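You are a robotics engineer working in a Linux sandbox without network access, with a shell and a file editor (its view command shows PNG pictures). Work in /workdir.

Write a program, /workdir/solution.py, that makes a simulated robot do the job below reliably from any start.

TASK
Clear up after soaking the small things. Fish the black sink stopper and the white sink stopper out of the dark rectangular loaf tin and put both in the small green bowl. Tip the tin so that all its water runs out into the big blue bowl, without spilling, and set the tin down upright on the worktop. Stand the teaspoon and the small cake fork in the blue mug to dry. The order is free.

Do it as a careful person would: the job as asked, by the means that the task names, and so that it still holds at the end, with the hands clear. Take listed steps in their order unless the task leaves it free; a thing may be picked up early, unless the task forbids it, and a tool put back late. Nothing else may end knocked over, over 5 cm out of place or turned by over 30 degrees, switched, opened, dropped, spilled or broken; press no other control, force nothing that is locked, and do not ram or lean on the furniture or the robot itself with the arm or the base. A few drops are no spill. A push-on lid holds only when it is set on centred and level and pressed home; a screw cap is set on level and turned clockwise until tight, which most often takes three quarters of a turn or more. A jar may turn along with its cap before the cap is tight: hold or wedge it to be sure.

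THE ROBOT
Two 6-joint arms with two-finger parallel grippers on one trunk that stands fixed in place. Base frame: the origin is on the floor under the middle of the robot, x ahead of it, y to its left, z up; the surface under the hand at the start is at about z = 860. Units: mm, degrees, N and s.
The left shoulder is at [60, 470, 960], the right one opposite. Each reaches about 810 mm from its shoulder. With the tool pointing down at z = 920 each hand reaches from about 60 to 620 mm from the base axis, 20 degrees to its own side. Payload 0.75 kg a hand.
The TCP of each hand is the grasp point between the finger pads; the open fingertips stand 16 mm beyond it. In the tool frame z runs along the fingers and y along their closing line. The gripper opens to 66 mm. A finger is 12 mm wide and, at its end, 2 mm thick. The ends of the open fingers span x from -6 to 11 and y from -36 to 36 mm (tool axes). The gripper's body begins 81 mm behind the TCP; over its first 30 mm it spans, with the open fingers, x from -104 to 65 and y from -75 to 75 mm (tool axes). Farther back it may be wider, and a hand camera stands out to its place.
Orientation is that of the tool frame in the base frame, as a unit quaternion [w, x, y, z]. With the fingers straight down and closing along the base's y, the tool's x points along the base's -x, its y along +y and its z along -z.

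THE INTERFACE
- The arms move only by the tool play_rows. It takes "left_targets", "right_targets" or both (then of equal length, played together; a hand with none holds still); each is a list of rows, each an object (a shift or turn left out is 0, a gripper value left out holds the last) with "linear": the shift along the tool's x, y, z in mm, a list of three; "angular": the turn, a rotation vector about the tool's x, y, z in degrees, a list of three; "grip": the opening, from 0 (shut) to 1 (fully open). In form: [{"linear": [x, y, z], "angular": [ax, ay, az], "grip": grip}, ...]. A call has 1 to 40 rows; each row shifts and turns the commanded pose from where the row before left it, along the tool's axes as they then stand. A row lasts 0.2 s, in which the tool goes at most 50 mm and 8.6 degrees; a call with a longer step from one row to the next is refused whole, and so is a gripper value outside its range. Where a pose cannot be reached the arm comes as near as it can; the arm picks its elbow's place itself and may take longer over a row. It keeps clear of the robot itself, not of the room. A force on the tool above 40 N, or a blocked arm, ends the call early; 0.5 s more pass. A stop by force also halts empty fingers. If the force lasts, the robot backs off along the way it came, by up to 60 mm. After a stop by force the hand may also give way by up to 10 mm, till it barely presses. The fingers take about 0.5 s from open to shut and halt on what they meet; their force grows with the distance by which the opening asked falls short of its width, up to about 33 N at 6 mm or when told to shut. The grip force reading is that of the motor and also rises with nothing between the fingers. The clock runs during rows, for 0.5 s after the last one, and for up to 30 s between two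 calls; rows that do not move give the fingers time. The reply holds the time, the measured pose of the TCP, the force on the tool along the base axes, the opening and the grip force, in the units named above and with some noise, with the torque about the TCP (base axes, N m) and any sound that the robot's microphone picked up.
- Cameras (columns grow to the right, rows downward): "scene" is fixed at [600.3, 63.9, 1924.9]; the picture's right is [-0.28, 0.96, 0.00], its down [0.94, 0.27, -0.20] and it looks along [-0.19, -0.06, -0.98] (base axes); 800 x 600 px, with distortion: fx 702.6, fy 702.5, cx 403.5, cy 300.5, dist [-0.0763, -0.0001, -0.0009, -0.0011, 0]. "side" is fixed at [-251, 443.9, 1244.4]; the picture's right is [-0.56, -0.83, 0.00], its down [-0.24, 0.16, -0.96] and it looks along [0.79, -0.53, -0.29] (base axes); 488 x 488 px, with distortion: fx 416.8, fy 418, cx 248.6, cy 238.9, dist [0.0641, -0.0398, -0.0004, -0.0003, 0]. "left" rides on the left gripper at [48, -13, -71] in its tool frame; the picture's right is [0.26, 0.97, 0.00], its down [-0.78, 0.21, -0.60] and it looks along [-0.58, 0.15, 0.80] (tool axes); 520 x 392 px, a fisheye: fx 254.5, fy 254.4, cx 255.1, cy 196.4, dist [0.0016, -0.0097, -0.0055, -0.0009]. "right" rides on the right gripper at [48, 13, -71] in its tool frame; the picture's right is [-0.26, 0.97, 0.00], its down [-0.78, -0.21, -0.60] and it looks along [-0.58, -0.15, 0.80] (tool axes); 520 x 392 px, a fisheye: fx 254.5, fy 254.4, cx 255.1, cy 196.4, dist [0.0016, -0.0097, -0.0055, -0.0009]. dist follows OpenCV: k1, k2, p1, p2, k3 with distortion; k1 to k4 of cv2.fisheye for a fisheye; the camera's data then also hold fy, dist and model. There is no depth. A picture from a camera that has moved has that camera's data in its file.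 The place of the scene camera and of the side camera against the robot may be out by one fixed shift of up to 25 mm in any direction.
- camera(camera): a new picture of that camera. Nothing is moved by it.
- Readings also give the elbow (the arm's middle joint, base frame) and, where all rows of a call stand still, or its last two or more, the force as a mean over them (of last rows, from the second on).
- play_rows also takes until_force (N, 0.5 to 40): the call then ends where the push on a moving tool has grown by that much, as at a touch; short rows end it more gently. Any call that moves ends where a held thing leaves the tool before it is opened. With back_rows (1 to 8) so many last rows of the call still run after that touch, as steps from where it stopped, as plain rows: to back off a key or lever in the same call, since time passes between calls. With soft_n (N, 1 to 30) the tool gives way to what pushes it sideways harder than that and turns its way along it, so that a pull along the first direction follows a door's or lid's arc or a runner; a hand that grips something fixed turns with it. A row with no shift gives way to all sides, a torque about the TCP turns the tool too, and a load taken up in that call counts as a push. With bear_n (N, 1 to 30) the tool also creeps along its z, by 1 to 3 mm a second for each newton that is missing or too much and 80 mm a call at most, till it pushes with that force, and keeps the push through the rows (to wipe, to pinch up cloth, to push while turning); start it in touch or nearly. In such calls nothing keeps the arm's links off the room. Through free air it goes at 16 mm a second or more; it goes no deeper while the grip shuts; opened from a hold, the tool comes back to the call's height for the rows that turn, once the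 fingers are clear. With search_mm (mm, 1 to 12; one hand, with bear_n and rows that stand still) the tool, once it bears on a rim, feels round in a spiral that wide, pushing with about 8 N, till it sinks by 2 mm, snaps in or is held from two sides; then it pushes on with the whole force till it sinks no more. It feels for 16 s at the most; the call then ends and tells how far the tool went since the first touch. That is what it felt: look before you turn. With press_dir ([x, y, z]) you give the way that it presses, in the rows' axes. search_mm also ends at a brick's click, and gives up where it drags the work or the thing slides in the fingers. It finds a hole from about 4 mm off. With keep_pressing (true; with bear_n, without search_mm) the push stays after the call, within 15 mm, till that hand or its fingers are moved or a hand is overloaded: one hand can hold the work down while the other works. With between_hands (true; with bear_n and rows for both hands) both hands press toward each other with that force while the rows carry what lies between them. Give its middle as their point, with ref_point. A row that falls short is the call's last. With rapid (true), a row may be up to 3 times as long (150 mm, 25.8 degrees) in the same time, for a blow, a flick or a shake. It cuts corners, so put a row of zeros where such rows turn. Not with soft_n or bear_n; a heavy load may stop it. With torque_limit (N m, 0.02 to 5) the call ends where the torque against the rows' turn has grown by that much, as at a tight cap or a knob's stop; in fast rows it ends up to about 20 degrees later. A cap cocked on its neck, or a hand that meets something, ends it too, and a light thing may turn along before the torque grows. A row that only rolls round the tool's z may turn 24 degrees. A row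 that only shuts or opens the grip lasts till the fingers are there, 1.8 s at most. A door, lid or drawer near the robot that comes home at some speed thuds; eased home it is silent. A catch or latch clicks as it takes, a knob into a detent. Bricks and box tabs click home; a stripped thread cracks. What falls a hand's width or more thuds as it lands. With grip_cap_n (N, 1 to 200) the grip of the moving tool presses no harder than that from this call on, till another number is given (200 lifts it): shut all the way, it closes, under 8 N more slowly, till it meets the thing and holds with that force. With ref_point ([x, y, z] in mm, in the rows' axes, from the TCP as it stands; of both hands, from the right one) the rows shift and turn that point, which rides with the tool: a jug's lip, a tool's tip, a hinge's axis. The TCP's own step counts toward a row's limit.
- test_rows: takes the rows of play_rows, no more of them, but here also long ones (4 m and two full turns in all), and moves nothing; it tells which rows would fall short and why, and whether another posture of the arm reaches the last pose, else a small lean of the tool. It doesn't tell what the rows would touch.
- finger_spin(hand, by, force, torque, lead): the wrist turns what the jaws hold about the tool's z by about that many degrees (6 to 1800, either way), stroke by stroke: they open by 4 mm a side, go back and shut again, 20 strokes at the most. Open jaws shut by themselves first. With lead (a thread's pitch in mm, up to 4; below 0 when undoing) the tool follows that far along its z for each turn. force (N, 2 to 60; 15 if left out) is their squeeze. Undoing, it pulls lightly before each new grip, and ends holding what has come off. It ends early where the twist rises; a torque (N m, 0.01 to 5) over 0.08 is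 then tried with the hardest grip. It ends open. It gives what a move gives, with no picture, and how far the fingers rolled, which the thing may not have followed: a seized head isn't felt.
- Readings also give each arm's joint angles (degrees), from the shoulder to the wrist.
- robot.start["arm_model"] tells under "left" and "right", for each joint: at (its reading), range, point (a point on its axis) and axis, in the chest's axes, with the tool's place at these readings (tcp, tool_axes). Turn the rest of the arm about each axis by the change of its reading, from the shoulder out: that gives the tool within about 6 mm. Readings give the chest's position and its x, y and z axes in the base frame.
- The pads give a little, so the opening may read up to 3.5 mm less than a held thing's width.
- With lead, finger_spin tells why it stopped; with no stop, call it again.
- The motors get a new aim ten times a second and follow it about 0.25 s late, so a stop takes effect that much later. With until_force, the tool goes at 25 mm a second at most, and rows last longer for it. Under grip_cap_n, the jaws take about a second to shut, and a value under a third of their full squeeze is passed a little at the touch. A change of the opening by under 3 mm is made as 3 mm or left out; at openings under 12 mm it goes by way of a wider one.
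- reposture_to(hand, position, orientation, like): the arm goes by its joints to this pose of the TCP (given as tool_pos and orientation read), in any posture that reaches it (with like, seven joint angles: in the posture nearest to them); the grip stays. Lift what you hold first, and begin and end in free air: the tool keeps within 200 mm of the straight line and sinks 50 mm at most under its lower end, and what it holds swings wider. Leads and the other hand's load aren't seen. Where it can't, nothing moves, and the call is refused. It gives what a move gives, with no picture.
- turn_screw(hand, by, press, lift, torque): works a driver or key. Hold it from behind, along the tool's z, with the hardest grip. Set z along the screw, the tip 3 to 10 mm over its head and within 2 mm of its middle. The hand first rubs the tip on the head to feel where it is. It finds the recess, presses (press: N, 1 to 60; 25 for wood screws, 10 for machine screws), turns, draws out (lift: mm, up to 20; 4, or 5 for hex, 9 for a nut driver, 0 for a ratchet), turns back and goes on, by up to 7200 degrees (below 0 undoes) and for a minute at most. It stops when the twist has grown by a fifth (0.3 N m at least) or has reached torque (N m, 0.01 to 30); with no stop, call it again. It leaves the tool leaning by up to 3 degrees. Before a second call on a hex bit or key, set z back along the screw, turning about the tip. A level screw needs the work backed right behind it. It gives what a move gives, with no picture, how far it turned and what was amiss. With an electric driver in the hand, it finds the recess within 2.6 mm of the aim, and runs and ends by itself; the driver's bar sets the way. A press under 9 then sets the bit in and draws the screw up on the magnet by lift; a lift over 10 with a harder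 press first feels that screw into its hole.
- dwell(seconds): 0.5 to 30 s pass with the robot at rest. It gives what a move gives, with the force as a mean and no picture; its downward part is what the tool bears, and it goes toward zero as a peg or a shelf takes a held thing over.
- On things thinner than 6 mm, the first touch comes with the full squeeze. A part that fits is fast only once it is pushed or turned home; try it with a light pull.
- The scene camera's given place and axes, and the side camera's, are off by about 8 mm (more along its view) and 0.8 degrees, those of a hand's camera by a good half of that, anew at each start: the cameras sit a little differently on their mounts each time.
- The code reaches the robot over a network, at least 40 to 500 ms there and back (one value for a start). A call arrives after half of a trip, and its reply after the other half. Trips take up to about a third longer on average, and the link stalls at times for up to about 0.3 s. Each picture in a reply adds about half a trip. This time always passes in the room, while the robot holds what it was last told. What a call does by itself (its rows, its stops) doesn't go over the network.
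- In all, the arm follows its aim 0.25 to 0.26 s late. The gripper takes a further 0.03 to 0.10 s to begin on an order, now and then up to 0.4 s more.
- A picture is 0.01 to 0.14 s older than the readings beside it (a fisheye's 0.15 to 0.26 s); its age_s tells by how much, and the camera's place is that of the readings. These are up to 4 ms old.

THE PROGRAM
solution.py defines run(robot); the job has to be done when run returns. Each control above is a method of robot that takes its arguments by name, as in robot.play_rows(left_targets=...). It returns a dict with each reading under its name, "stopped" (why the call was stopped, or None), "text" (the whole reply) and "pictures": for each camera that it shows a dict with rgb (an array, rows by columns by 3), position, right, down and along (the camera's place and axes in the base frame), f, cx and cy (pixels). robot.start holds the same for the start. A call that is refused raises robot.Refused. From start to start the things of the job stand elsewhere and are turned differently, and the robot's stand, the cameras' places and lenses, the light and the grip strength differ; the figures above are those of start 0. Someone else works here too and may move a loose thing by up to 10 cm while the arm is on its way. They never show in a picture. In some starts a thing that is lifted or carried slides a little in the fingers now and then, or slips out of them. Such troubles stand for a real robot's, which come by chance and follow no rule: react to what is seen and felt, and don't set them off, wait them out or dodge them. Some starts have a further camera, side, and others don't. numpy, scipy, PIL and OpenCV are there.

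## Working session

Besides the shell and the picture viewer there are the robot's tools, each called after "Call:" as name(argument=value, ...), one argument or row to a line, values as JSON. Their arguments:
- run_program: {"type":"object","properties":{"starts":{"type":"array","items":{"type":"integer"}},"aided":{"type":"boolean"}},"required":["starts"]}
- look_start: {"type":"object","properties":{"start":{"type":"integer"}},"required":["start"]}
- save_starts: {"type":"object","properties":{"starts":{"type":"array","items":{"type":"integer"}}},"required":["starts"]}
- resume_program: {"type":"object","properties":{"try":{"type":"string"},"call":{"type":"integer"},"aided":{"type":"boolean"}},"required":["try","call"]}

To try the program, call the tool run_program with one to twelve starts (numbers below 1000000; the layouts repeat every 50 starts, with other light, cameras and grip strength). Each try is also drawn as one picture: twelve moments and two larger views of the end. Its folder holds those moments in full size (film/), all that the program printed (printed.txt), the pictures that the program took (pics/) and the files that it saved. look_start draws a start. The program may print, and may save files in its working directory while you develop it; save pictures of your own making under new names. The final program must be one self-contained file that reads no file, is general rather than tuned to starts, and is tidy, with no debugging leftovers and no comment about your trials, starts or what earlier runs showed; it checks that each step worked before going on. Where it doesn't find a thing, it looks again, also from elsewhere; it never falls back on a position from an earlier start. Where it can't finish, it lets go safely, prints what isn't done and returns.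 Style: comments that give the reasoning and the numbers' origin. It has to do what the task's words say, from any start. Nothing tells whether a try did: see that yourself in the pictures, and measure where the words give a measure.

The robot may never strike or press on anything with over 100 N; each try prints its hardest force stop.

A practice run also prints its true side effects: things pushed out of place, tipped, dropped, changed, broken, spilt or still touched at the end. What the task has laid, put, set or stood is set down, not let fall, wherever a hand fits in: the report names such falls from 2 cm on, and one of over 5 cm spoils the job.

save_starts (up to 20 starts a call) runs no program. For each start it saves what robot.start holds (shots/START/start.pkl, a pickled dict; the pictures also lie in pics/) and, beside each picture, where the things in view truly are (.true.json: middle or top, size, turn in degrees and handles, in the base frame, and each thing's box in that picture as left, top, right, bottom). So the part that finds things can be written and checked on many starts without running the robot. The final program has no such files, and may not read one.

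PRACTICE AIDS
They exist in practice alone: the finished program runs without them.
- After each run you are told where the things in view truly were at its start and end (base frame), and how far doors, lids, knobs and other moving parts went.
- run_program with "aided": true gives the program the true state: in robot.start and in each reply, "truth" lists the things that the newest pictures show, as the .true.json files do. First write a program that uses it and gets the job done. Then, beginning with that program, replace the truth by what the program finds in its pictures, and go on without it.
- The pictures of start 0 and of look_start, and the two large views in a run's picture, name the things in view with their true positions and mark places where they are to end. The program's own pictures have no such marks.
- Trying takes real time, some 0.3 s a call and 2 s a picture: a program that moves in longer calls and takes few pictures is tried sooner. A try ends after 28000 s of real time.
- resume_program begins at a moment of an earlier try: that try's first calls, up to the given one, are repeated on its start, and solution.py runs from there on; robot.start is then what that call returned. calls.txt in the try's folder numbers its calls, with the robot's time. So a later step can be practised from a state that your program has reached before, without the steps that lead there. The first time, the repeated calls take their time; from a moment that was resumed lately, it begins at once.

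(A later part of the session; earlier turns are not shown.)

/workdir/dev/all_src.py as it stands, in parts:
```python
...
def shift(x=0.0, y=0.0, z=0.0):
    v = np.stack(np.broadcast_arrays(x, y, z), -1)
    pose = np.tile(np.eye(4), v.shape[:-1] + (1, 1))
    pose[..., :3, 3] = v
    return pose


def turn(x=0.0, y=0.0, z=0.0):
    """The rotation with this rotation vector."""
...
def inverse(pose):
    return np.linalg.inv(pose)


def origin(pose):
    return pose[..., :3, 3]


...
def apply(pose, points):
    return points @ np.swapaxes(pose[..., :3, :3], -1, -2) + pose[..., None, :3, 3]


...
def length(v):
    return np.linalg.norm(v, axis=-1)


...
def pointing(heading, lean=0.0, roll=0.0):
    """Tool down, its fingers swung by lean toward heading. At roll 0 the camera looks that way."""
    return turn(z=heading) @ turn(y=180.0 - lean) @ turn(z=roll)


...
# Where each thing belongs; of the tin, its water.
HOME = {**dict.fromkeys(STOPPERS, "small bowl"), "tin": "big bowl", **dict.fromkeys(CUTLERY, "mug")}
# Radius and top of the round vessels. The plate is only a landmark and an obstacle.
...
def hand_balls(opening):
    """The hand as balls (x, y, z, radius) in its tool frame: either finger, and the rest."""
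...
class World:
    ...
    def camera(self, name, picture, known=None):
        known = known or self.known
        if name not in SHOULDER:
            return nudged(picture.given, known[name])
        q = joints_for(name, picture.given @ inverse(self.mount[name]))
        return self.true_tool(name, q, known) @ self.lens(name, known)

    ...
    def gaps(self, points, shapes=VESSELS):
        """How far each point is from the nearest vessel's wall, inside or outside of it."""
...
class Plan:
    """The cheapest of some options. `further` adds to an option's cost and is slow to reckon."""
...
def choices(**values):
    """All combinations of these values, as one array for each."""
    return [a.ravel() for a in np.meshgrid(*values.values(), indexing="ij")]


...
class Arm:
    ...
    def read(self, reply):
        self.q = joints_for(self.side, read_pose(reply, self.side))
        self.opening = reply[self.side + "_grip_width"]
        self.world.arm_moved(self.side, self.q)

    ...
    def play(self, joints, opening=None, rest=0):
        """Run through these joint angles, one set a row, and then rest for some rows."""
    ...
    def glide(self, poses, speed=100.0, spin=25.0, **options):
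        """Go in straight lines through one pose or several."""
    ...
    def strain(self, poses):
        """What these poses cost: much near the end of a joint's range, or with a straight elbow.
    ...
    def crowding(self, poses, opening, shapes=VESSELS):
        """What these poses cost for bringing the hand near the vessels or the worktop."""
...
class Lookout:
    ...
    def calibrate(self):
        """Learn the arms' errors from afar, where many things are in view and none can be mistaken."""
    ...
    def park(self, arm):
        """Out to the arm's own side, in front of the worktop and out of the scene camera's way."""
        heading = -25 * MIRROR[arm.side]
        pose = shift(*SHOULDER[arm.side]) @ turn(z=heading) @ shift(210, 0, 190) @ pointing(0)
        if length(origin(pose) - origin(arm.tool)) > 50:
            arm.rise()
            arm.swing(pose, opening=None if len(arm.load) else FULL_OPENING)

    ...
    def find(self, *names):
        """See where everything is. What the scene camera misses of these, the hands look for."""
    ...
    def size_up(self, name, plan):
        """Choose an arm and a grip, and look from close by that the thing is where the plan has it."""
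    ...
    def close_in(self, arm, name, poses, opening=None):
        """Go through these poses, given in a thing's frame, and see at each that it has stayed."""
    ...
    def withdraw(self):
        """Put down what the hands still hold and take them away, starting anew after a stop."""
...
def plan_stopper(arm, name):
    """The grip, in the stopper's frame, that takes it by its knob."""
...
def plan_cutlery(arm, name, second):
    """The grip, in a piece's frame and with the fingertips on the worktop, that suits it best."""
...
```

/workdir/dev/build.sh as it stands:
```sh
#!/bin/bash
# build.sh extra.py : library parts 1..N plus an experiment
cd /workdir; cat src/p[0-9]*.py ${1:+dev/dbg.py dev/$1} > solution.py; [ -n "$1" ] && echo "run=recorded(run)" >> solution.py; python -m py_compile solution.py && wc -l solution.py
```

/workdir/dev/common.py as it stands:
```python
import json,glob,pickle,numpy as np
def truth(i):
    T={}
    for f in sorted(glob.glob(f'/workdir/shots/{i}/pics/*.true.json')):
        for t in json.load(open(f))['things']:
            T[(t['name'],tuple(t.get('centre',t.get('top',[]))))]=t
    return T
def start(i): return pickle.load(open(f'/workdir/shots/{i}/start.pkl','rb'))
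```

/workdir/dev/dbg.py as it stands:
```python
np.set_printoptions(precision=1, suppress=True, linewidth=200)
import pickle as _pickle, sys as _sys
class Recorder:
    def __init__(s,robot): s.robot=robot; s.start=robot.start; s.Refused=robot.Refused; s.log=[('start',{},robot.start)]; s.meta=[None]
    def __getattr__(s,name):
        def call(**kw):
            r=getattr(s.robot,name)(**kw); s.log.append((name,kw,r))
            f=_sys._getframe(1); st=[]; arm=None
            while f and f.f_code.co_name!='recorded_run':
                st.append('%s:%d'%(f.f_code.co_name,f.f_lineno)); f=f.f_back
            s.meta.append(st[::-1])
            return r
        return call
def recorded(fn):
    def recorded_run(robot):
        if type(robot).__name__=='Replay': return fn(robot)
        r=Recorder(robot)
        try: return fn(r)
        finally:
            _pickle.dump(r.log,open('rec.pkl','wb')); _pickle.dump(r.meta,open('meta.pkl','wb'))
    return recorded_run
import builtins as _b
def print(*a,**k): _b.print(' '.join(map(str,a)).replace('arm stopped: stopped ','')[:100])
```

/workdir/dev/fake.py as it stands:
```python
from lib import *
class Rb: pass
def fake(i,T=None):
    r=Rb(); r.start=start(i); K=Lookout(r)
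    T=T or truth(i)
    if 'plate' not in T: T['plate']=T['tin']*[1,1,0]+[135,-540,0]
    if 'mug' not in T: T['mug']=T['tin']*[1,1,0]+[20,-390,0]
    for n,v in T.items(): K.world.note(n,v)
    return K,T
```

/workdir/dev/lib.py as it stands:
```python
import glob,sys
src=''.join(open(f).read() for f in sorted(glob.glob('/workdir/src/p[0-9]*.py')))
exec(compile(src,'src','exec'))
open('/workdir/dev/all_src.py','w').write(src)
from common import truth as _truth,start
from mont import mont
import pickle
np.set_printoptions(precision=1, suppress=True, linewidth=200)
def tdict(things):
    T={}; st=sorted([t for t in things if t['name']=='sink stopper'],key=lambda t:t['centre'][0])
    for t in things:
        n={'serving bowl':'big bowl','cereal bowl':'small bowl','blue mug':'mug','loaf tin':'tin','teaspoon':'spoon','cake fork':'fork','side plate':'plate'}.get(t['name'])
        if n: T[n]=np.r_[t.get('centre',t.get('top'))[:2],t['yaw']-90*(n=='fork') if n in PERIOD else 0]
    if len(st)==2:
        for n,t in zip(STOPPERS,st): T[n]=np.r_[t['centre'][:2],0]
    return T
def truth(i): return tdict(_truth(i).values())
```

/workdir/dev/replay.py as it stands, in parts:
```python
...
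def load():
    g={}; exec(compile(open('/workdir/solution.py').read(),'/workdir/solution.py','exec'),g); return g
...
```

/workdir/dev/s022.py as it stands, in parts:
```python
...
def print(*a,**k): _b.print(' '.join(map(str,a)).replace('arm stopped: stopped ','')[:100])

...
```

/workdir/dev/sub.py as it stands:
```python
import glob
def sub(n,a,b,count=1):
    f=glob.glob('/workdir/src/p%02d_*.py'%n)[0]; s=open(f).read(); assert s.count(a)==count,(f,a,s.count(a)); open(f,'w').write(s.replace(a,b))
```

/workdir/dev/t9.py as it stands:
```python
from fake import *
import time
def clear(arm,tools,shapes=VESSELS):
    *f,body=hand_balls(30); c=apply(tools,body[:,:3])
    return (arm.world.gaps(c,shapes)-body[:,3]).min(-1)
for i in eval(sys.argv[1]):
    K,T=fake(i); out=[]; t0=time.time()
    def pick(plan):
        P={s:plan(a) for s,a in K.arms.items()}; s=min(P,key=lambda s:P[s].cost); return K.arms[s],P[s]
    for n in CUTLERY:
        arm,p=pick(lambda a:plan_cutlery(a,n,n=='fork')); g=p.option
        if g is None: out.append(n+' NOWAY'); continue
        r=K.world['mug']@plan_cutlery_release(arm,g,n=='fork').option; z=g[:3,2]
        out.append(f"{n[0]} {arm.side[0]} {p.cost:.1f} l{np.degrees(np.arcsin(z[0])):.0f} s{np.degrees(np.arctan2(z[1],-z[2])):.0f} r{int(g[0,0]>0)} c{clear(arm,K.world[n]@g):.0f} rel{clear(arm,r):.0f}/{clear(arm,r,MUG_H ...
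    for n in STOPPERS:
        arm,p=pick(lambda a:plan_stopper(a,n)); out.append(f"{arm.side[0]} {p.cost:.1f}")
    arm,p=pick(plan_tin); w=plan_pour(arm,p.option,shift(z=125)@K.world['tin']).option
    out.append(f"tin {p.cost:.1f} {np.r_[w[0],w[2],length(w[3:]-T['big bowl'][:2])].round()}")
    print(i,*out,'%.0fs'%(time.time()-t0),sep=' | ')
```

View /workdir/dev/z.png

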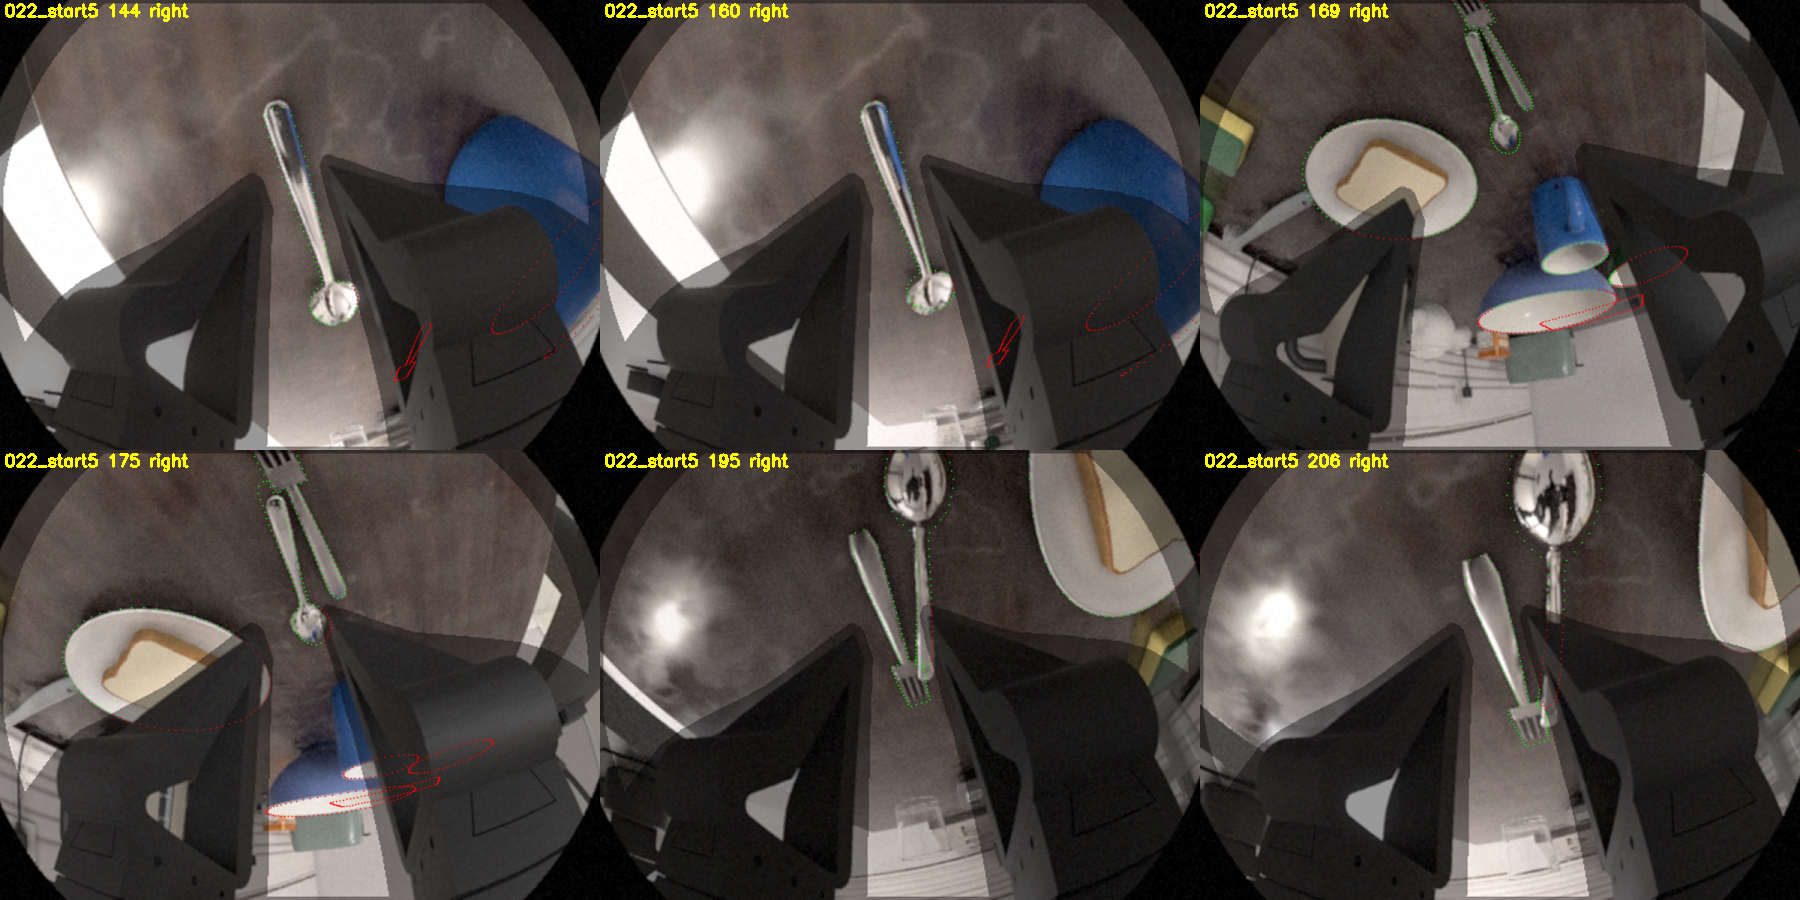

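```bash
cd /workdir/dev; cat > e7.py <<'EOF'
def run(robot):
    K=Lookout(robot); K.calibrate(); W=K.world; arm=K.arms['right']; name='spoon'
    def state():
        r=robot.camera(camera='right')
        t=[t for t in r['truth'] if t['name']=='teaspoon']
        return 't%s z%.0f'%(t[0].get('tilt'),t[0]['centre'][2]) if t else '?'
    out=[]
    for sway,spot,op,press in [(12,-42,26,0),(12,-42,26,1),(12,-42,16,0),(12,-42,16,1),(12,-28,26,0),(-12,-42,26,0),(-12,-42,26,1),(-12,-42,16,0),(-12,-42,16,1),(-12,-28,26,0)]:
      try:
        K.find(name)
        def plan(a):
            lean,roll=choices(lean=[0.,10.],roll=[0,180])
            h=5*np.sin(np.radians(abs(lean)))+op/2*np.sin(np.radians(abs(sway)))
            g=shift(spot,0,WORKTOP+h)@turn(x=sway)@pointing(0,lean,roll)@shift(-3,0,-16)
            return Plan(g,a.strain(W[name]@g)+a.crowding(W[name]@g,26)+(a.side=='left')*50+roll/100)
        _,grip=K.size_up(name,plan)
        K.close_in(arm,name,shift(z=[60,12])@grip,26)
        pose=W[name]@grip
        if op<26: arm.grip(op)
        for depth in (4,7,10,13):
            arm.glide(shift(z=-depth)@pose,speed=30)
            if origin(arm.tool)[2]-origin(pose)[2]+depth>3: break
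        if not press: arm.play([arm.q]); arm.trim=np.zeros(6)
        z0=origin(arm.tool)[2]-origin(pose)[2]; p0=arm.tool
        arm.grip(0); d=origin(inverse(p0)@arm.tool)
        out.append('s%d x%d o%d p%d: z%.1f w%.1f dy%.1f dz%.1f %s'%(sway,spot,op,press,z0,arm.opening,d[1],-d[2],state()))
        arm.grip(26); K.park(arm)
      except Setback as e:
        out.append(str(e)); K.withdraw()
    for o in out: print(o)
EOF
./build.sh e7.py
```

```text
1395 solution.py
```

Call:
run_program(
  starts=[11,14,17],
  aided=true,
)

```text
start 11: the program ran to its end; ended at 322 s after 164 calls; force stops 0; side effects: none; picture: runs/023_start11/film.png
truly, at the start (base frame, mm): sink stopper middle [480.0, 280.0, 877.0], turned -90.0 degrees; cereal bowl middle [367.0, -17.0, 894.0], turned -11.0 degrees; sink stopper middle [580.0, 280.0, 877.0], turned -90.0 degrees; loaf tin middle [530.0, 280.0, 895.0], turned 0.0 degrees; serving bowl middle [595.0, 70.0, 910.0], turned -90.0 degrees; dark worktop top [660.0, 50.0, 860.0], turned -90.0 degrees; teaspoon middle [385.0, -184.0, 867.0], turned 46.0 degrees; blue mug top [550.0, -110.0, 867.0], turned 0.0 degrees; cake fork middle [490.0, -339.0, 863.0], turned 0.0 degrees; tumbler middle [430.0, -700.0, 906.0], turned -90.0 degrees; kitchen scale tare button middle [524.0, -735.0, 879.0], slid to -0.0 (shut 0.0, open 2.0)
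truly, at the end (base frame, mm): sink stopper middle [480.0, 280.0, 877.0], turned -90.0 degrees; cereal bowl middle [367.0, -17.0, 894.0], turned -11.0 degrees; sink stopper middle [580.0, 280.0, 877.0], turned -90.0 degrees; loaf tin middle [530.0, 280.0, 895.0], turned 0.0 degrees; serving bowl middle [595.0, 70.0, 910.0], turned -90.0 degrees; dark worktop top [660.0, 50.0, 860.0], turned -90.0 degrees; teaspoon middle [413.0, -222.0, 867.0], turned -21.0 degrees; blue mug top [550.0, -110.0, 867.0], turned 0.0 degrees; cake fork middle [490.0, -339.0, 863.0], turned 0.0 degrees; tumbler middle [430.0, -700.0, 906.0], turned -90.0 degrees; kitchen scale tare button middle [524.0, -735.0, 879.0], slid to -0.0 (shut 0.0, open 2.0)
truly, parts that move: kitchen scale tare button slides from 0 (shut) to 2 (open) mm: -0 at the start, -0 to -0 on the way, -0 at the end; toaster browning dial turns from 0 (shut) to 250 (open) degrees: 100 at the start, 100 to 100 on the way, 100 at the end; kettle switch turns from 0 (shut) to 14 (open) degrees: 0 at the start, 0 to 0 on the way, 0 at the end; right base cupboard door turns from 0 (shut) to 108 (open) degrees: 0 at the start, 0 to 0 on the way, 0 at the end; top drawer slides from 0 (shut) to 595 (open) mm: 0 at the start, 0 to 0 on the way, 0 at the end
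s12 x-42 o26 p0: z-0.7 w1.4 dy-0.1 dz0.6 t75 z871
s12 x-42 o26 p1: z-0.3 w1.4 dy-0.7 dz-1.5 t74 z870
s12 x-42 o16 p0: z-0.3 w1.4 dy-1.1 dz0.2 t74 z872
s12 x-42 o16 p1: z0.5 w1.4 dy0.6 dz-1.7 t74 z870
s12 x-28 o26 p0: z-0.2 w1.7 dy-0.6 dz0.3 t74 z870
s-12 x-42 o26 p0: z-0.1 w1.4 dy0.1 dz0.1 t80 z873
s-12 x-42 o26 p1: z0.1 w7.6 dy0.0 dz-1.8 t7 z867
s-12 x-42 o16 p0: z0.5 w7.6 dy-0.8 dz-0.5 t7 z867
s-12 x-42 o16 p1: z0.1 w7.6 dy0.4 dz-0.7 t5 z867
s-12 x-28 o26 p0: z-0.3 w6.2 dy0.3 dz-0.7 t7 z867

start 14: the program ran to its end; ended at 328 s after 159 calls; force stops 0; side effects: none; picture: runs/023_start14/film.png
truly, at the start (base frame, mm): sink stopper middle [530.0, 280.0, 877.0], turned -90.0 degrees; cereal bowl middle [450.0, 70.0, 894.0], turned -90.0 degrees; sink stopper middle [630.0, 280.0, 877.0], turned -90.0 degrees; loaf tin middle [580.0, 280.0, 895.0], turned 0.0 degrees; serving bowl middle [645.0, 70.0, 910.0], turned -90.0 degrees; dark worktop top [710.0, 50.0, 860.0], turned -90.0 degrees; teaspoon middle [409.0, -182.0, 867.0], turned 107.0 degrees; blue mug top [600.0, -110.0, 867.0], turned 0.0 degrees; cake fork middle [540.0, -339.0, 863.0], turned 0.0 degrees; tumbler middle [480.0, -700.0, 906.0], turned -90.0 degrees
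truly, at the end (base frame, mm): sink stopper middle [530.0, 280.0, 877.0], turned -90.0 degrees; cereal bowl middle [450.0, 70.0, 894.0], turned -90.0 degrees; sink stopper middle [630.0, 280.0, 877.0], turned -90.0 degrees; loaf tin middle [580.0, 280.0, 895.0], turned 0.0 degrees; serving bowl middle [645.0, 70.0, 910.0], turned -90.0 degrees; dark worktop top [710.0, 50.0, 860.0], turned -90.0 degrees; teaspoon middle [398.0, -268.0, 867.0], turned 120.0 degrees; blue mug top [600.0, -110.0, 867.0], turned 0.0 degrees; cake fork middle [540.0, -339.0, 863.0], turned 0.0 degrees; tumbler middle [480.0, -700.0, 906.0], turned -90.0 degrees
truly, parts that move: kitchen scale tare button slides from 0 (shut) to 2 (open) mm: -0 at the start, -0 to -0 on the way, -0 at the end; kettle switch turns from 0 (shut) to 14 (open) degrees: 0 at the start, 0 to 0 on the way, 0 at the end; top drawer slides from 0 (shut) to 595 (open) mm: 0 at the start, 0 to 0 on the way, 0 at the end
the spoon isn't where it was
s12 x-42 o26 p1: z-0.8 w1.1 dy-0.1 dz-1.7 t75 z870
s12 x-42 o16 p0: z-0.4 w1.1 dy0.1 dz0.1 t75 z872
s12 x-42 o16 p1: z-0.4 w1.1 dy-0.2 dz-0.5 t74 z870
s12 x-28 o26 p0: z0.7 w6.8 dy-0.1 dz0.1 t12 z867
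s-12 x-42 o26 p0: z0.6 w1.4 dy-1.3 dz1.4 t79 z871
s-12 x-42 o26 p1: z1.7 w6.8 dy-0.4 dz-2.0 t1 z867
s-12 x-42 o16 p0: z0.1 w1.1 dy-0.0 dz-0.3 t79 z873
s-12 x-42 o16 p1: z0.9 w1.1 dy-0.2 dz-1.6 t78 z873
s-12 x-28 o26 p0: z0.7 w1.4 dy-0.4 dz0.1 t79 z871

start 17: the program ran to its end; ended at 350 s after 165 calls; force stops 0; side effects: none; picture: runs/023_start17/film.png
truly, at the start (base frame, mm): sink stopper middle [430.0, 330.0, 877.0], turned -90.0 degrees; cereal bowl middle [300.0, 73.0, 894.0], turned 173.0 degrees; sink stopper middle [530.0, 330.0, 877.0], turned -90.0 degrees; loaf tin middle [480.0, 330.0, 895.0], turned 0.0 degrees; serving bowl middle [545.0, 120.0, 910.0], turned -90.0 degrees; dark worktop top [610.0, 100.0, 860.0], turned -90.0 degrees; teaspoon middle [345.0, -158.0, 867.0], turned 157.0 degrees; blue mug top [500.0, -60.0, 867.0], turned 0.0 degrees; cake fork middle [440.0, -289.0, 863.0], turned 0.0 degrees; tumbler middle [380.0, -650.0, 906.0], turned -90.0 degrees; kitchen scale tare button middle [474.0, -685.0, 879.0], slid to -0.0 (shut 0.0, open 2.0); kitchen scale middle [560.0, -630.0, 869.0], turned -90.0 degrees
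truly, at the end (base frame, mm): sink stopper middle [430.0, 330.0, 877.0], turned -90.0 degrees; cereal bowl middle [300.0, 73.0, 894.0], turned 173.0 degrees; sink stopper middle [530.0, 330.0, 877.0], turned -90.0 degrees; loaf tin middle [480.0, 330.0, 895.0], turned 0.0 degrees; serving bowl middle [545.0, 120.0, 910.0], turned -90.0 degrees; dark worktop top [610.0, 100.0, 860.0], turned -90.0 degrees; teaspoon middle [352.0, -164.0, 867.0], turned 173.0 degrees; blue mug top [500.0, -60.0, 867.0], turned 0.0 degrees; cake fork middle [440.0, -289.0, 863.0], turned 0.0 degrees; tumbler middle [380.0, -650.0, 906.0], turned -90.0 degrees; kitchen scale tare button middle [474.0, -685.0, 879.0], slid to -0.0 (shut 0.0, open 2.0); kitchen scale middle [560.0, -630.0, 869.0], turned -90.0 degrees
truly, parts that move: kitchen scale tare button slides from 0 (shut) to 2 (open) mm: -0 at the start, -0 to -0 on the way, -0 at the end; toaster browning dial turns from 0 (shut) to 250 (open) degrees: 100 at the start, 100 to 100 on the way, 100 at the end; kettle switch turns from 0 (shut) to 14 (open) degrees: 0 at the start, 0 to 0 on the way, 0 at the end; top drawer slides from 0 (shut) to 595 (open) mm: 0 at the start, 0 to 0 on the way, 0 at the end; right base cupboard door turns from 0 (shut) to 108 (open) degrees: 0 at the start, 0 to 0 on the way, 0 at the end
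s12 x-42 o26 p0: z-0.8 w0.0 dy-0.2 dz1.7 t5 z867
s12 x-42 o26 p1: z0.7 w1.3 dy-0.4 dz-2.1 t75 z870
s12 x-42 o16 p0: z2.4 w7.5 dy-0.1 dz-0.2 t13 z868
s12 x-42 o16 p1: z2.4 w7.5 dy-1.2 dz-0.5 t15 z868
s12 x-28 o26 p0: z1.2 w1.8 dy-0.3 dz0.1 t75 z871
s-12 x-42 o26 p0: z0.2 w0.0 dy-1.6 dz1.1 t1 z867
s-12 x-42 o26 p1: z1.6 w1.6 dy0.3 dz-2.2 t79 z870
s-12 x-42 o16 p0: z1.9 w1.6 dy-0.8 dz0.1 t79 z871
s-12 x-42 o16 p1: z1.6 w1.6 dy-0.5 dz-1.7 t79 z871
s-12 x-28 o26 p0: z1.7 w1.8 dy-0.2 dz-0.4 t79 z871
```

```bash
cd /workdir/dev; python - <<'EOF'
s=open('e7.py').read()
a=s.index('[(12,-42,26,0)'); b=s.index(']:\n      try')
s=s[:a]+'[(0,-42,26,0),(0,-42,26,1),(4,-42,26,0),(4,-42,26,1),(-4,-42,26,0),(-4,-42,26,1),(7,-42,26,0),(7,-42,26,1),(-7,-42,26,0),(-7,-42,26,1),(7,-55,26,1),(-7,-55,26,1)'+s[b:]
open('e7.py','w').write(s)
EOF
./build.sh e7.py
```

```text
1395 solution.py
```

Call:
run_program(
  starts=[11,14,17],
  aided=true,
)

```text
start 11: the program ran to its end; ended at 362 s after 190 calls; force stops 0; side effects: none; picture: runs/024_start11/film.png
truly, at the start (base frame, mm): sink stopper middle [480.0, 280.0, 877.0], turned -90.0 degrees; cereal bowl middle [367.0, -17.0, 894.0], turned -11.0 degrees; sink stopper middle [580.0, 280.0, 877.0], turned -90.0 degrees; loaf tin middle [530.0, 280.0, 895.0], turned 0.0 degrees; serving bowl middle [595.0, 70.0, 910.0], turned -90.0 degrees; dark worktop top [660.0, 50.0, 860.0], turned -90.0 degrees; teaspoon middle [385.0, -184.0, 867.0], turned 46.0 degrees; blue mug top [550.0, -110.0, 867.0], turned 0.0 degrees; cake fork middle [490.0, -339.0, 863.0], turned 0.0 degrees; tumbler middle [430.0, -700.0, 906.0], turned -90.0 degrees; kitchen scale tare button middle [524.0, -735.0, 879.0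], slid to -0.0 (shut 0.0, open 2.0)
truly, at the end (base frame, mm): sink stopper middle [480.0, 280.0, 877.0], turned -90.0 degrees; cereal bowl middle [367.0, -17.0, 894.0], turned -11.0 degrees; sink stopper middle [580.0, 280.0, 877.0], turned -90.0 degrees; loaf tin middle [530.0, 280.0, 895.0], turned 0.0 degrees; serving bowl middle [595.0, 70.0, 910.0], turned -90.0 degrees; dark worktop top [660.0, 50.0, 860.0], turned -90.0 degrees; teaspoon middle [406.0, -199.0, 867.0], turned 16.0 degrees; blue mug top [550.0, -110.0, 867.0], turned 0.0 degrees; cake fork middle [490.0, -339.0, 863.0], turned 0.0 degrees; tumbler middle [430.0, -700.0, 906.0], turned -90.0 degrees; kitchen scale tare button middle [524.0, -735.0, 879.0], slid to -0.0 (shut 0.0, open 2.0)
truly, parts that move: kitchen scale tare button slides from 0 (shut) to 2 (open) mm: -0 at the start, -0 to -0 on the way, -0 at the end; toaster browning dial turns from 0 (shut) to 250 (open) degrees: 100 at the start, 100 to 100 on the way, 100 at the end; kettle switch turns from 0 (shut) to 14 (open) degrees: 0 at the start, 0 to 0 on the way, 0 at the end; right base cupboard door turns from 0 (shut) to 108 (open) degrees: 0 at the start, 0 to 0 on the way, 0 at the end
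s0 x-42 o26 p0: z-1.3 w7.6 dy-1.9 dz-0.0 t0 z867
s0 x-42 o26 p1: z-1.2 w7.6 dy-2.5 dz-0.1 t1 z868
s4 x-42 o26 p0: z-1.5 w7.6 dy-0.9 dz0.2 t0 z867
s4 x-42 o26 p1: z-1.4 w7.6 dy-4.4 dz-0.1 t2 z868
s-4 x-42 o26 p0: z-1.3 w7.6 dy0.1 dz-0.0 t3 z867
s-4 x-42 o26 p1: z-1.5 w7.6 dy4.9 dz-0.3 t5 z868
s7 x-42 o26 p0: z-0.7 w7.6 dy-0.8 dz-0.1 t7 z867
s7 x-42 o26 p1: z-1.6 w1.4 dy-3.1 dz-0.6 t79 z870
s-7 x-42 o26 p0: z0.8 w7.3 dy-1.1 dz-0.0 t11 z867
s-7 x-42 o26 p1: z0.2 w7.6 dy3.4 dz-0.5 t5 z867
s7 x-55 o26 p1: z-1.2 w1.7 dy-2.2 dz-1.4 t80 z872
s-7 x-55 o26 p1: z0.5 w8.4 dy1.9 dz-0.5 t2 z867

start 14: the program ran to its end; ended at 376 s after 179 calls; force stops 0; side effects: none; picture: runs/024_start14/film.png
truly, at the start (base frame, mm): sink stopper middle [530.0, 280.0, 877.0], turned -90.0 degrees; cereal bowl middle [450.0, 70.0, 894.0], turned -90.0 degrees; sink stopper middle [630.0, 280.0, 877.0], turned -90.0 degrees; loaf tin middle [580.0, 280.0, 895.0], turned 0.0 degrees; serving bowl middle [645.0, 70.0, 910.0], turned -90.0 degrees; dark worktop top [710.0, 50.0, 860.0], turned -90.0 degrees; teaspoon middle [409.0, -182.0, 867.0], turned 107.0 degrees; blue mug top [600.0, -110.0, 867.0], turned 0.0 degrees; cake fork middle [540.0, -339.0, 863.0], turned 0.0 degrees; tumbler middle [480.0, -700.0, 906.0], turned -90.0 degrees
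truly, at the end (base frame, mm): sink stopper middle [530.0, 280.0, 877.0], turned -90.0 degrees; cereal bowl middle [450.0, 70.0, 894.0], turned -90.0 degrees; sink stopper middle [630.0, 280.0, 877.0], turned -90.0 degrees; loaf tin middle [580.0, 280.0, 895.0], turned 0.0 degrees; serving bowl middle [645.0, 70.0, 910.0], turned -90.0 degrees; dark worktop top [710.0, 50.0, 860.0], turned -90.0 degrees; teaspoon middle [516.0, -147.0, 867.0], turned 85.0 degrees; blue mug top [600.0, -110.0, 867.0], turned 0.0 degrees; cake fork middle [540.0, -339.0, 863.0], turned 0.0 degrees; tumbler middle [480.0, -700.0, 906.0], turned -90.0 degrees
truly, parts that move: kitchen scale tare button slides from 0 (shut) to 2 (open) mm: -0 at the start, -0 to -0 on the way, -0 at the end; kettle switch turns from 0 (shut) to 14 (open) degrees: 0 at the start, 0 to 0 on the way, 0 at the end; right base cupboard door turns from 0 (shut) to 108 (open) degrees: 0 at the start, 0 to 0 on the way, 0 at the end; kettle lid turns from 0 (shut) to 82 (open) degrees: -0 at the start, -0 to -0 on the way, -0 at the end; top drawer slides from 0 (shut) to 595 (open) mm: 0 at the start, 0 to 0 on the way, 0 at the end
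s0 x-42 o26 p0: z-1.4 w7.6 dy0.6 dz0.4 t1 z867
the spoon isn't where it was
s4 x-42 o26 p0: z0.6 w7.2 dy0.3 dz-0.3 t13 z867
s4 x-42 o26 p1: z0.5 w7.2 dy-1.1 dz-0.2 t13 z867
s-4 x-42 o26 p0: z2.1 w7.2 dy0.5 dz0.0 t13 z867
s-4 x-42 o26 p1: z2.2 w7.2 dy0.3 dz-0.9 t10 z867
s7 x-42 o26 p0: z0.9 w1.8 dy0.3 dz3.9 t47 z869
s7 x-42 o26 p1: z0.6 w1.8 dy-0.1 dz3.7 t61 z870
s-7 x-42 o26 p0: z2.8 w7.6 dy0.9 dz-0.0 t4 z867
s-7 x-42 o26 p1: z0.1 w6.8 dy0.4 dz-1.1 t11 z867
s7 x-55 o26 p1: z2.6 w7.9 dy-1.8 dz-0.2 t8 z867
s-7 x-55 o26 p1: z1.0 w7.9 dy0.9 dz-1.1 t3 z867

start 17: the program ran to its end; ended at 398 s after 186 calls; force stops 1, the hardest at 40 N; side effects: none; picture: runs/024_start17/film.png
truly, at the start (base frame, mm): sink stopper middle [430.0, 330.0, 877.0], turned -90.0 degrees; cereal bowl middle [300.0, 73.0, 894.0], turned 173.0 degrees; sink stopper middle [530.0, 330.0, 877.0], turned -90.0 degrees; loaf tin middle [480.0, 330.0, 895.0], turned 0.0 degrees; serving bowl middle [545.0, 120.0, 910.0], turned -90.0 degrees; dark worktop top [610.0, 100.0, 860.0], turned -90.0 degrees; teaspoon middle [345.0, -158.0, 867.0], turned 157.0 degrees; blue mug top [500.0, -60.0, 867.0], turned 0.0 degrees; cake fork middle [440.0, -289.0, 863.0], turned 0.0 degrees; tumbler middle [380.0, -650.0, 906.0], turned -90.0 degrees; kitchen scale tare button middle [474.0, -685.0, 879.0], slid to -0.0 (shut 0.0, open 2.0); kitchen scale middle [560.0, -630.0, 869.0], turned -90.0 degrees
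truly, at the end (base frame, mm): sink stopper middle [430.0, 330.0, 877.0], turned -90.0 degrees; cereal bowl middle [300.0, 73.0, 894.0], turned 173.0 degrees; sink stopper middle [530.0, 330.0, 877.0], turned -90.0 degrees; loaf tin middle [480.0, 330.0, 895.0], turned 0.0 degrees; serving bowl middle [545.0, 120.0, 910.0], turned -90.0 degrees; dark worktop top [610.0, 100.0, 860.0], turned -90.0 degrees; teaspoon middle [354.0, -147.0, 867.0], turned 148.0 degrees; blue mug top [500.0, -60.0, 867.0], turned 0.0 degrees; cake fork middle [440.0, -289.0, 863.0], turned 0.0 degrees; tumbler middle [380.0, -650.0, 906.0], turned -90.0 degrees; kitchen scale tare button middle [474.0, -685.0, 879.0], slid to -0.0 (shut 0.0, open 2.0); kitchen scale middle [560.0, -630.0, 869.0], turned -90.0 degrees
truly, parts that move: kitchen scale tare button slides from 0 (shut) to 2 (open) mm: -0 at the start, -0 to -0 on the way, -0 at the end; toaster browning dial turns from 0 (shut) to 250 (open) degrees: 100 at the start, 100 to 100 on the way, 100 at the end; kettle switch turns from 0 (shut) to 14 (open) degrees: 0 at the start, 0 to 0 on the way, 0 at the end; top drawer slides from 0 (shut) to 595 (open) mm: 0 at the start, 0 to 0 on the way, 0 at the end; kettle lid turns from 0 (shut) to 82 (open) degrees: -0 at the start, -0 to -0 on the way, -0 at the end
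s0 x-42 o26 p0: z-1.6 w7.5 dy0.7 dz-0.0 t2 z867
the right arm stopped in row 1 (right hand): the force on the tool passed its limit at 40 N (the rea
s4 x-42 o26 p0: z-1.8 w7.3 dy-0.8 dz-0.0 t0 z867
s4 x-42 o26 p1: z-1.9 w7.5 dy-1.8 dz-0.6 t1 z867
s-4 x-42 o26 p0: z-0.9 w7.5 dy-0.8 dz0.0 t0 z867
s-4 x-42 o26 p1: z-1.3 w7.3 dy0.9 dz-0.4 t7 z867
s7 x-42 o26 p0: z-0.8 w7.5 dy-0.1 dz0.1 t9 z867
s7 x-42 o26 p1: z1.9 w7.3 dy-2.0 dz-0.9 t3 z867
s-7 x-42 o26 p0: z0.3 w7.3 dy0.3 dz0.2 t0 z867
s-7 x-42 o26 p1: z-0.6 w7.3 dy0.9 dz-1.0 t4 z867
s7 x-55 o26 p1: z0.7 w7.8 dy-1.3 dz-0.6 t7 z867
s-7 x-55 o26 p1: z0.8 w8.3 dy0.0 dz-1.1 t7 z867
```

```bash
cd /workdir/dev; cat > moves.py <<'EOF'
"""list jumps of things while not held (other person's moves)"""
import pickle,glob,sys,numpy as np
for d in sorted(sum([glob.glob('/workdir/runs/%s_start*'%r) for r in sys.argv[1:]],[])):
    try: L=pickle.load(open(d+'/rec.pkl','rb'))
    except: continue
    last={}; hand={}
    for i,(n,k,r) in enumerate(L):
        for s in('left','right'):
            if s+'_tool_pos' in r: hand[s]=np.array(r[s+'_tool_pos'])
        T=sorted([t for t in r.get('truth') or [] if 'centre' in t or 'top' in t],key=lambda t:t['name'])
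        st=[t for t in T if t['name']=='sink stopper']
        for t in T:
            nm=t['name']; c=np.array(t.get('centre',t.get('top')))
            if nm=='sink stopper':
                if len(st)<2: continue
                nm+=str([x is t for x in st].index(True))
            if nm in last:
                c0,y0,i0=last[nm]
                if np.linalg.norm(c-c0)>8 and abs(c[2]-c0[2])<2 and c[2]<912 and (c[2]<900 or 'bowl' in nm) and min(np.linalg.norm(h-c) for h in hand.values())>110 and i-i0<6:
                    print(d[14:],i,nm,c0.round(),(c-c0).round(),round(t['yaw']-y0),'hand',[(h-c0).round().tolist() for h in hand.values() if np.linalg.norm(h-c0)<330])
            last[nm]=(c,t['yaw'],i)
EOF
python moves.py 01[3-9] 022 023 024 | cut -c1-150
```

```text
Traceback (most recent call last):
  File "/workdir/dev/moves.py", line 21, in <module>
    last[nm]=(c,t['yaw'],i)
                ~^^^^^^^
KeyError: 'yaw'
```

```bash
cd /workdir/dev; sed -i "s/if 'centre' in t or 'top' in t\]/if 'yaw' in t]/" moves.py; python moves.py 01[3-9] 022 023 024 | cut -c1-150
```

```text
013_start0 124 serving bowl [595. 120. 910.] [ 9. -7.  0.] -2 hand []
017_start3 119 cake fork [ 487. -289.  863.] [ 0. 18.  0.] -1 hand [[3.0, 44.0, 116.0]]
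017_start4 188 teaspoon [ 329. -269.  868.] [  47. -110.   -1.] -5 hand [[18.0, -36.0, 181.0]]
022_start17 53 sink stopper1 [530. 330. 877.] [-89. -15.   0.] -8 hand [[5.0, 3.0, 62.0]]
022_start18 164 cake fork [ 458. -304.  863.] [ 24. -21.   0.] 7 hand [[-20.0, 57.0, 65.0]]
022_start5 55 sink stopper1 [557. 266. 877.] [-20.  -4.   0.] 1 hand [[73.0, 15.0, 60.0]]
024_start14 40 teaspoon [ 409. -183.  867.] [83. 35.  0.] -8 hand [[13.0, -34.0, 73.0]]
```

```bash
cd /workdir/dev; python - <<'EOF'
from sub import sub
sub(2,"for z in (-86, -102)]","for z in (-90, -102)]")
sub(9,"HANDLE_WIDTHS = (1.0, 15.0)","HANDLE_WIDTHS = (4.0, 13.0)  # a handle that has rolled onto its edge reads 2 mm, and is let go again")
sub(9,"sway=[0, -5, 5, -10, 10, -16, 16], roll=[0, 180])","sway=[0, -4, 4, -7, 7], roll=[0, 180])")
sub(9,'''    # The hand's rail is level with the mug's rim; swaying aside takes its end up and away. A lean
    # lowers the rear corner of a fingertip, which is 10 mm wide, and a sway one of the fingers.
''','''    # The hand's rail is level with the mug's rim, and swaying aside takes its end up and away.
    # But a flat handle that is pinched edge to edge rolls over from a sway of about 7 degrees on.
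    # A lean lowers the rear corner of a fingertip, which is 10 mm wide, and a sway one finger.
''')
sub(9,"(sway / 7)**2","(sway / 5)**4")
sub(6,'''            matched = len(matches) and matches[0, 0] > 0.7
''','''            # Spoon and fork look alike, and so do the stoppers: the other one's spot doesn't count.
            for other in world.lying - set(VESSELS) - {name} if name not in VESSELS else ():
                matches = matches[length(matches[:, 1:3] - world.known[other][:2]) > 20]
            matched = len(matches) and matches[0, 0] > 0.7
''')
EOF
cat > t15.py <<'EOF'
"""Monte Carlo: plans after a thing has been moved"""
from fake import *
rng=np.random.default_rng(int(sys.argv[2]) if len(sys.argv)>2 else 0)
def clear(arm,tools,op,shapes=VESSELS):
    *f,body=hand_balls(op); f=np.concatenate(f)
    return (arm.world.gaps(apply(tools,body[:,:3]),shapes)-body[:,3]).min(-1),(arm.world.gaps(apply(tools,f[:,:3]),shapes)-f[:,3]).min(-1)
def free(K,n):
    W=K.world; pts=apply(W[n],OUTLINE[n][:,0])
    if n in STOPPERS: return (np.abs(apply(inverse(W['tin']),pts)[:,:2])<TIN_HALF-18).all()
    edge_x=origin(W['tin'])[0]-195
    if n in CUTLERY: pts[:,2]=1000; pts2=pts.copy(); pts2[:,2]=860
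    others={k:(v[0],v[1],1000,None) for k,v in VESSELS.items() if k!=n}
    p=pts.copy(); p[:,2]=900
    return W.gaps(p,others).min()>3 and pts[:,0].min()>edge_x-60
name=sys.argv[1]; out=[]
for i in range(40):
  for rep in range(2):
    T=truth(i)
    while True:
        K,T=fake(i,truth(i)); a=rng.uniform(0,6.283); d=rng.uniform(30,100)
        K.world.known.put(name,K.world.known[name]+[d*np.cos(a),d*np.sin(a),rng.uniform(-8,8)*(name in PERIOD)],[1,1,1])
        if free(K,name): break
    chores={'spoon':['spoon'],'fork':['fork'],'mug':['spoon','fork'],'small bowl':list(STOPPERS),'big bowl':['tin'],'tin':['tin']}.get(name,[name])
    for n in chores:
        plan={'spoon':lambda a:plan_cutlery(a,n,False),'fork':lambda a:plan_cutlery(a,n,True),'tin':plan_tin}.get(n,lambda a:plan_stopper(a,n))
        P={s:plan(a) for s,a in K.arms.items()}; s=min(P,key=lambda s:P[s].cost); p=P[s]; out.append(p.cost)
        if p.cost>7:
            g=p.option; txt=''
            if g is not None:
                z=g[:3,2]; txt='l%.0f s%.0f clear %s'%(np.degrees(np.arcsin(z[0])),np.degrees(np.arctan2(z[1],-z[2])),np.round(clear(K.arms[s],K.world[n]@g,26)))
            print(i,n,s[0],'%.1f'%p.cost,K.world.known[name],txt)
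print(name,np.percentile(out,[50,75,90,95,100]))
EOF
python t9.py "[5,22,39]"; (python t15.py spoon > /tmp/a.txt &  python t15.py fork > /tmp/b.txt; wait); cat /tmp/a.txt /tmp/b.txt
```

```text
5 | s r 3.1 l5 s4 r0 c15 rel46/13 | f r 0.7 l5 s0 r0 c60 rel57/24 | l 2.5 | l 4.2 | tin 1.5 [45. 50. 20.] | 0s
22 | s r 11.3 l-20 s-4 r1 c39 rel5/-32 | f r 3.2 l-5 s4 r0 c71 rel45/11 | l 0.7 | l 2.6 | tin 0.7 [45. 25. 20.] | 1s
39 | s r 6.6 l-10 s4 r1 c10 rel19/-18 | f r 0.2 l5 s0 r0 c61 rel57/24 | l 0.5 | l 1.2 | tin 0.6 [45.  0. 20.] | 1s
12 spoon l 100.0 [ 499.9 -120.6  -83. ] 
12 spoon l 100.0 [448.1 -22.  -76.1] 
22 spoon l 100.0 [487.5  19.2 169.1] 
22 spoon l 100.0 [483.2  -0.7 167. ] 
27 spoon r 9.6 [ 458.8  -66.1 -172.2] l-20 s-4 clear [40. 52.]
31 spoon l 100.0 [ 475.4  -92.6 -100.9] 
31 spoon r 8.1 [ 465.3 -114.6  -99.2] l-15 s4 clear [10.  4.]
36 spoon r 7.6 [ 477.3  -99.  -159.5] l-15 s-4 clear [28. 55.]
39 spoon l 100.0 [ 499.  -117.8  -90.9] 
spoon [  0.4   3.6   7.6 100.  100. ]
1 fork r 7.2 [ 530.7 -208.3  -89.3] l-15 s4 clear [28.  9.]
2 fork l 100.0 [ 544.7 -284.8  -87.6] 
9 fork r 8.6 [ 469.9 -147.8  -92.2] l-15 s4 clear [20. 20.]
9 fork l 100.0 [ 498.4 -193.4  -83.2] 
13 fork l 100.0 [ 548.3 -160.1  -83.8] 
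20 fork r 9.9 [ 412.  -237.1  -97.3] l-15 s0 clear [20. 41.]
21 fork l 100.0 [ 545.4 -335.5  -96.7] 
22 fork l 100.0 [ 592.7 -218.3  -91.1] 
29 fork l 100.0 [ 498.4 -210.5  -86.1] 
30 fork r 8.1 [ 565.2 -187.7  -97. ] l-25 s4 clear [49. 15.]
34 fork l 100.0 [ 498.9 -200.2  -94.8] 
35 fork r 8.9 [ 529.8 -200.1  -85.2] l-15 s4 clear [21. 15.]
39 fork l 100.0 [ 534.4 -251.   -98. ] 
fork [  0.2   2.   18.9 100.  100. ]
```

```bash
cd /workdir/dev; python - <<'EOF'
from sub import sub
sub(2,'''           "plate": (0, 100.0, 895.0, None)}''','''           "plate": (0, 100.0, 884.0, None)}''')
sub(9,'''# A piece is held this far from its middle: standing in the mug, that is 25 mm above the rim.
HANDLE_SPOT = -42.0
''','''# A piece is best held this far from its middle: standing in the mug, that is 25 mm above the rim.
HANDLE_SPOT = -42.0
''')
sub(9,'''    lean, sway, roll = choices(lean=np.arange(-25, 36, 5.0), sway=[0, -4, 4, -7, 7], roll=[0, 180])
''','''    along, lean, sway, roll = choices(along=[0, -14, 12], lean=np.arange(-25, 41, 5.0),
                                      sway=[0, -4, 4, -7, 7], roll=[0, 180])
''')
sub(9,"shift(HANDLE_SPOT, 0,","shift(HANDLE_SPOT + along, 0,")
sub(9,"(lean / 50)**2 + (sway / 5)**4","(along / 12)**2 + (lean / 50)**2 + (sway / 5)**4")
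EOF
python t9.py "[5,22,39]"; (python t15.py spoon > /tmp/a.txt &  python t15.py fork > /tmp/b.txt; wait); cat /tmp/a.txt /tmp/b.txt; python - <<'EOF'
from lib import *
for i in (2,9,12,13,21,22,29,31,34,39): T=truth(i); print(i,{k:T[k].round().tolist() for k in ('mug','plate','big bowl') if k in T})
EOF
```

```text
5 | s r 3.1 l5 s4 r0 c15 rel46/13 | f r 0.7 l5 s0 r0 c60 rel57/24 | l 2.5 | l 4.2 | tin 1.5 [45. 50. 20.] | 0s
22 | s r 11.3 l-20 s-4 r1 c39 rel5/-32 | f r 3.2 l-5 s4 r0 c81 rel45/11 | l 0.7 | l 2.6 | tin 0.7 [45. 25. 20.] | 1s
39 | s r 6.6 l-10 s4 r1 c10 rel19/-18 | f r 0.2 l5 s0 r0 c70 rel57/24 | l 0.5 | l 1.2 | tin 0.6 [45.  0. 20.] | 1s
12 spoon l 100.0 [ 499.9 -120.6  -83. ] 
12 spoon l 100.0 [448.1 -22.  -76.1] 
22 spoon l 100.0 [487.5  19.2 169.1] 
22 spoon l 100.0 [483.2  -0.7 167. ] 
27 spoon r 9.6 [ 458.8  -66.1 -172.2] l-20 s-4 clear [40. 52.]
31 spoon l 100.0 [ 475.4  -92.6 -100.9] 
31 spoon r 8.1 [ 465.3 -114.6  -99.2] l-15 s4 clear [10.  4.]
36 spoon r 7.6 [ 477.3  -99.  -159.5] l-15 s-4 clear [28. 55.]
39 spoon l 100.0 [ 499.  -117.8  -90.9] 
spoon [  0.4   3.6   7.6 100.  100. ]
1 fork r 7.1 [ 530.7 -208.3  -89.3] l-15 s4 clear [28. 10.]
2 fork r 9.5 [ 544.7 -284.8  -87.6] l5 s7 clear [20.  1.]
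9 fork r 8.5 [ 469.9 -147.8  -92.2] l-10 s4 clear [23. 19.]
9 fork r 8.7 [ 498.4 -193.4  -83.2] l-5 s7 clear [32.  1.]
13 fork r 13.4 [ 548.3 -160.1  -83.8] l-25 s4 clear [33.  1.]
20 fork r 9.9 [ 412.  -237.1  -97.3] l-15 s0 clear [20. 41.]
22 fork r 13.3 [ 592.7 -218.3  -91.1] l-25 s4 clear [53.  2.]
29 fork l 100.0 [ 498.4 -210.5  -86.1] 
30 fork r 8.1 [ 565.2 -187.7  -97. ] l-25 s4 clear [55. 17.]
34 fork l 100.0 [ 498.9 -200.2  -94.8] 
35 fork r 8.9 [ 529.8 -200.1  -85.2] l-15 s4 clear [21. 16.]
fork [  0.2   1.8   8.6  10.  100. ]
2 {'mug': [550.0, -110.0, 0.0], 'big bowl': [595.0, 70.0, 0.0]}
9 {'mug': [500.0, -10.0, 0.0], 'big bowl': [545.0, 170.0, 0.0]}
12 {'mug': [550.0, -60.0, 0.0], 'big bowl': [595.0, 120.0, 0.0]}
13 {'mug': [550.0, -10.0, 0.0], 'big bowl': [595.0, 170.0, 0.0]}
21 {'mug': [550.0, -110.0, 0.0], 'big bowl': [595.0, 70.0, 0.0]}
22 {'mug': [600.0, -10.0, 0.0], 'big bowl': [645.0, 170.0, 0.0]}
29 {'mug': [417.0, -22.0, 0.0], 'big bowl': [545.0, 170.0, 0.0]}
31 {'mug': [550.0, -60.0, 0.0], 'big bowl': [595.0, 120.0, 0.0]}
34 {'mug': [500.0, -10.0, 0.0], 'big bowl': [545.0, 170.0, 0.0]}
39 {'mug': [550.0, -60.0, 0.0], 'big bowl': [595.0, 120.0, 0.0]}
```

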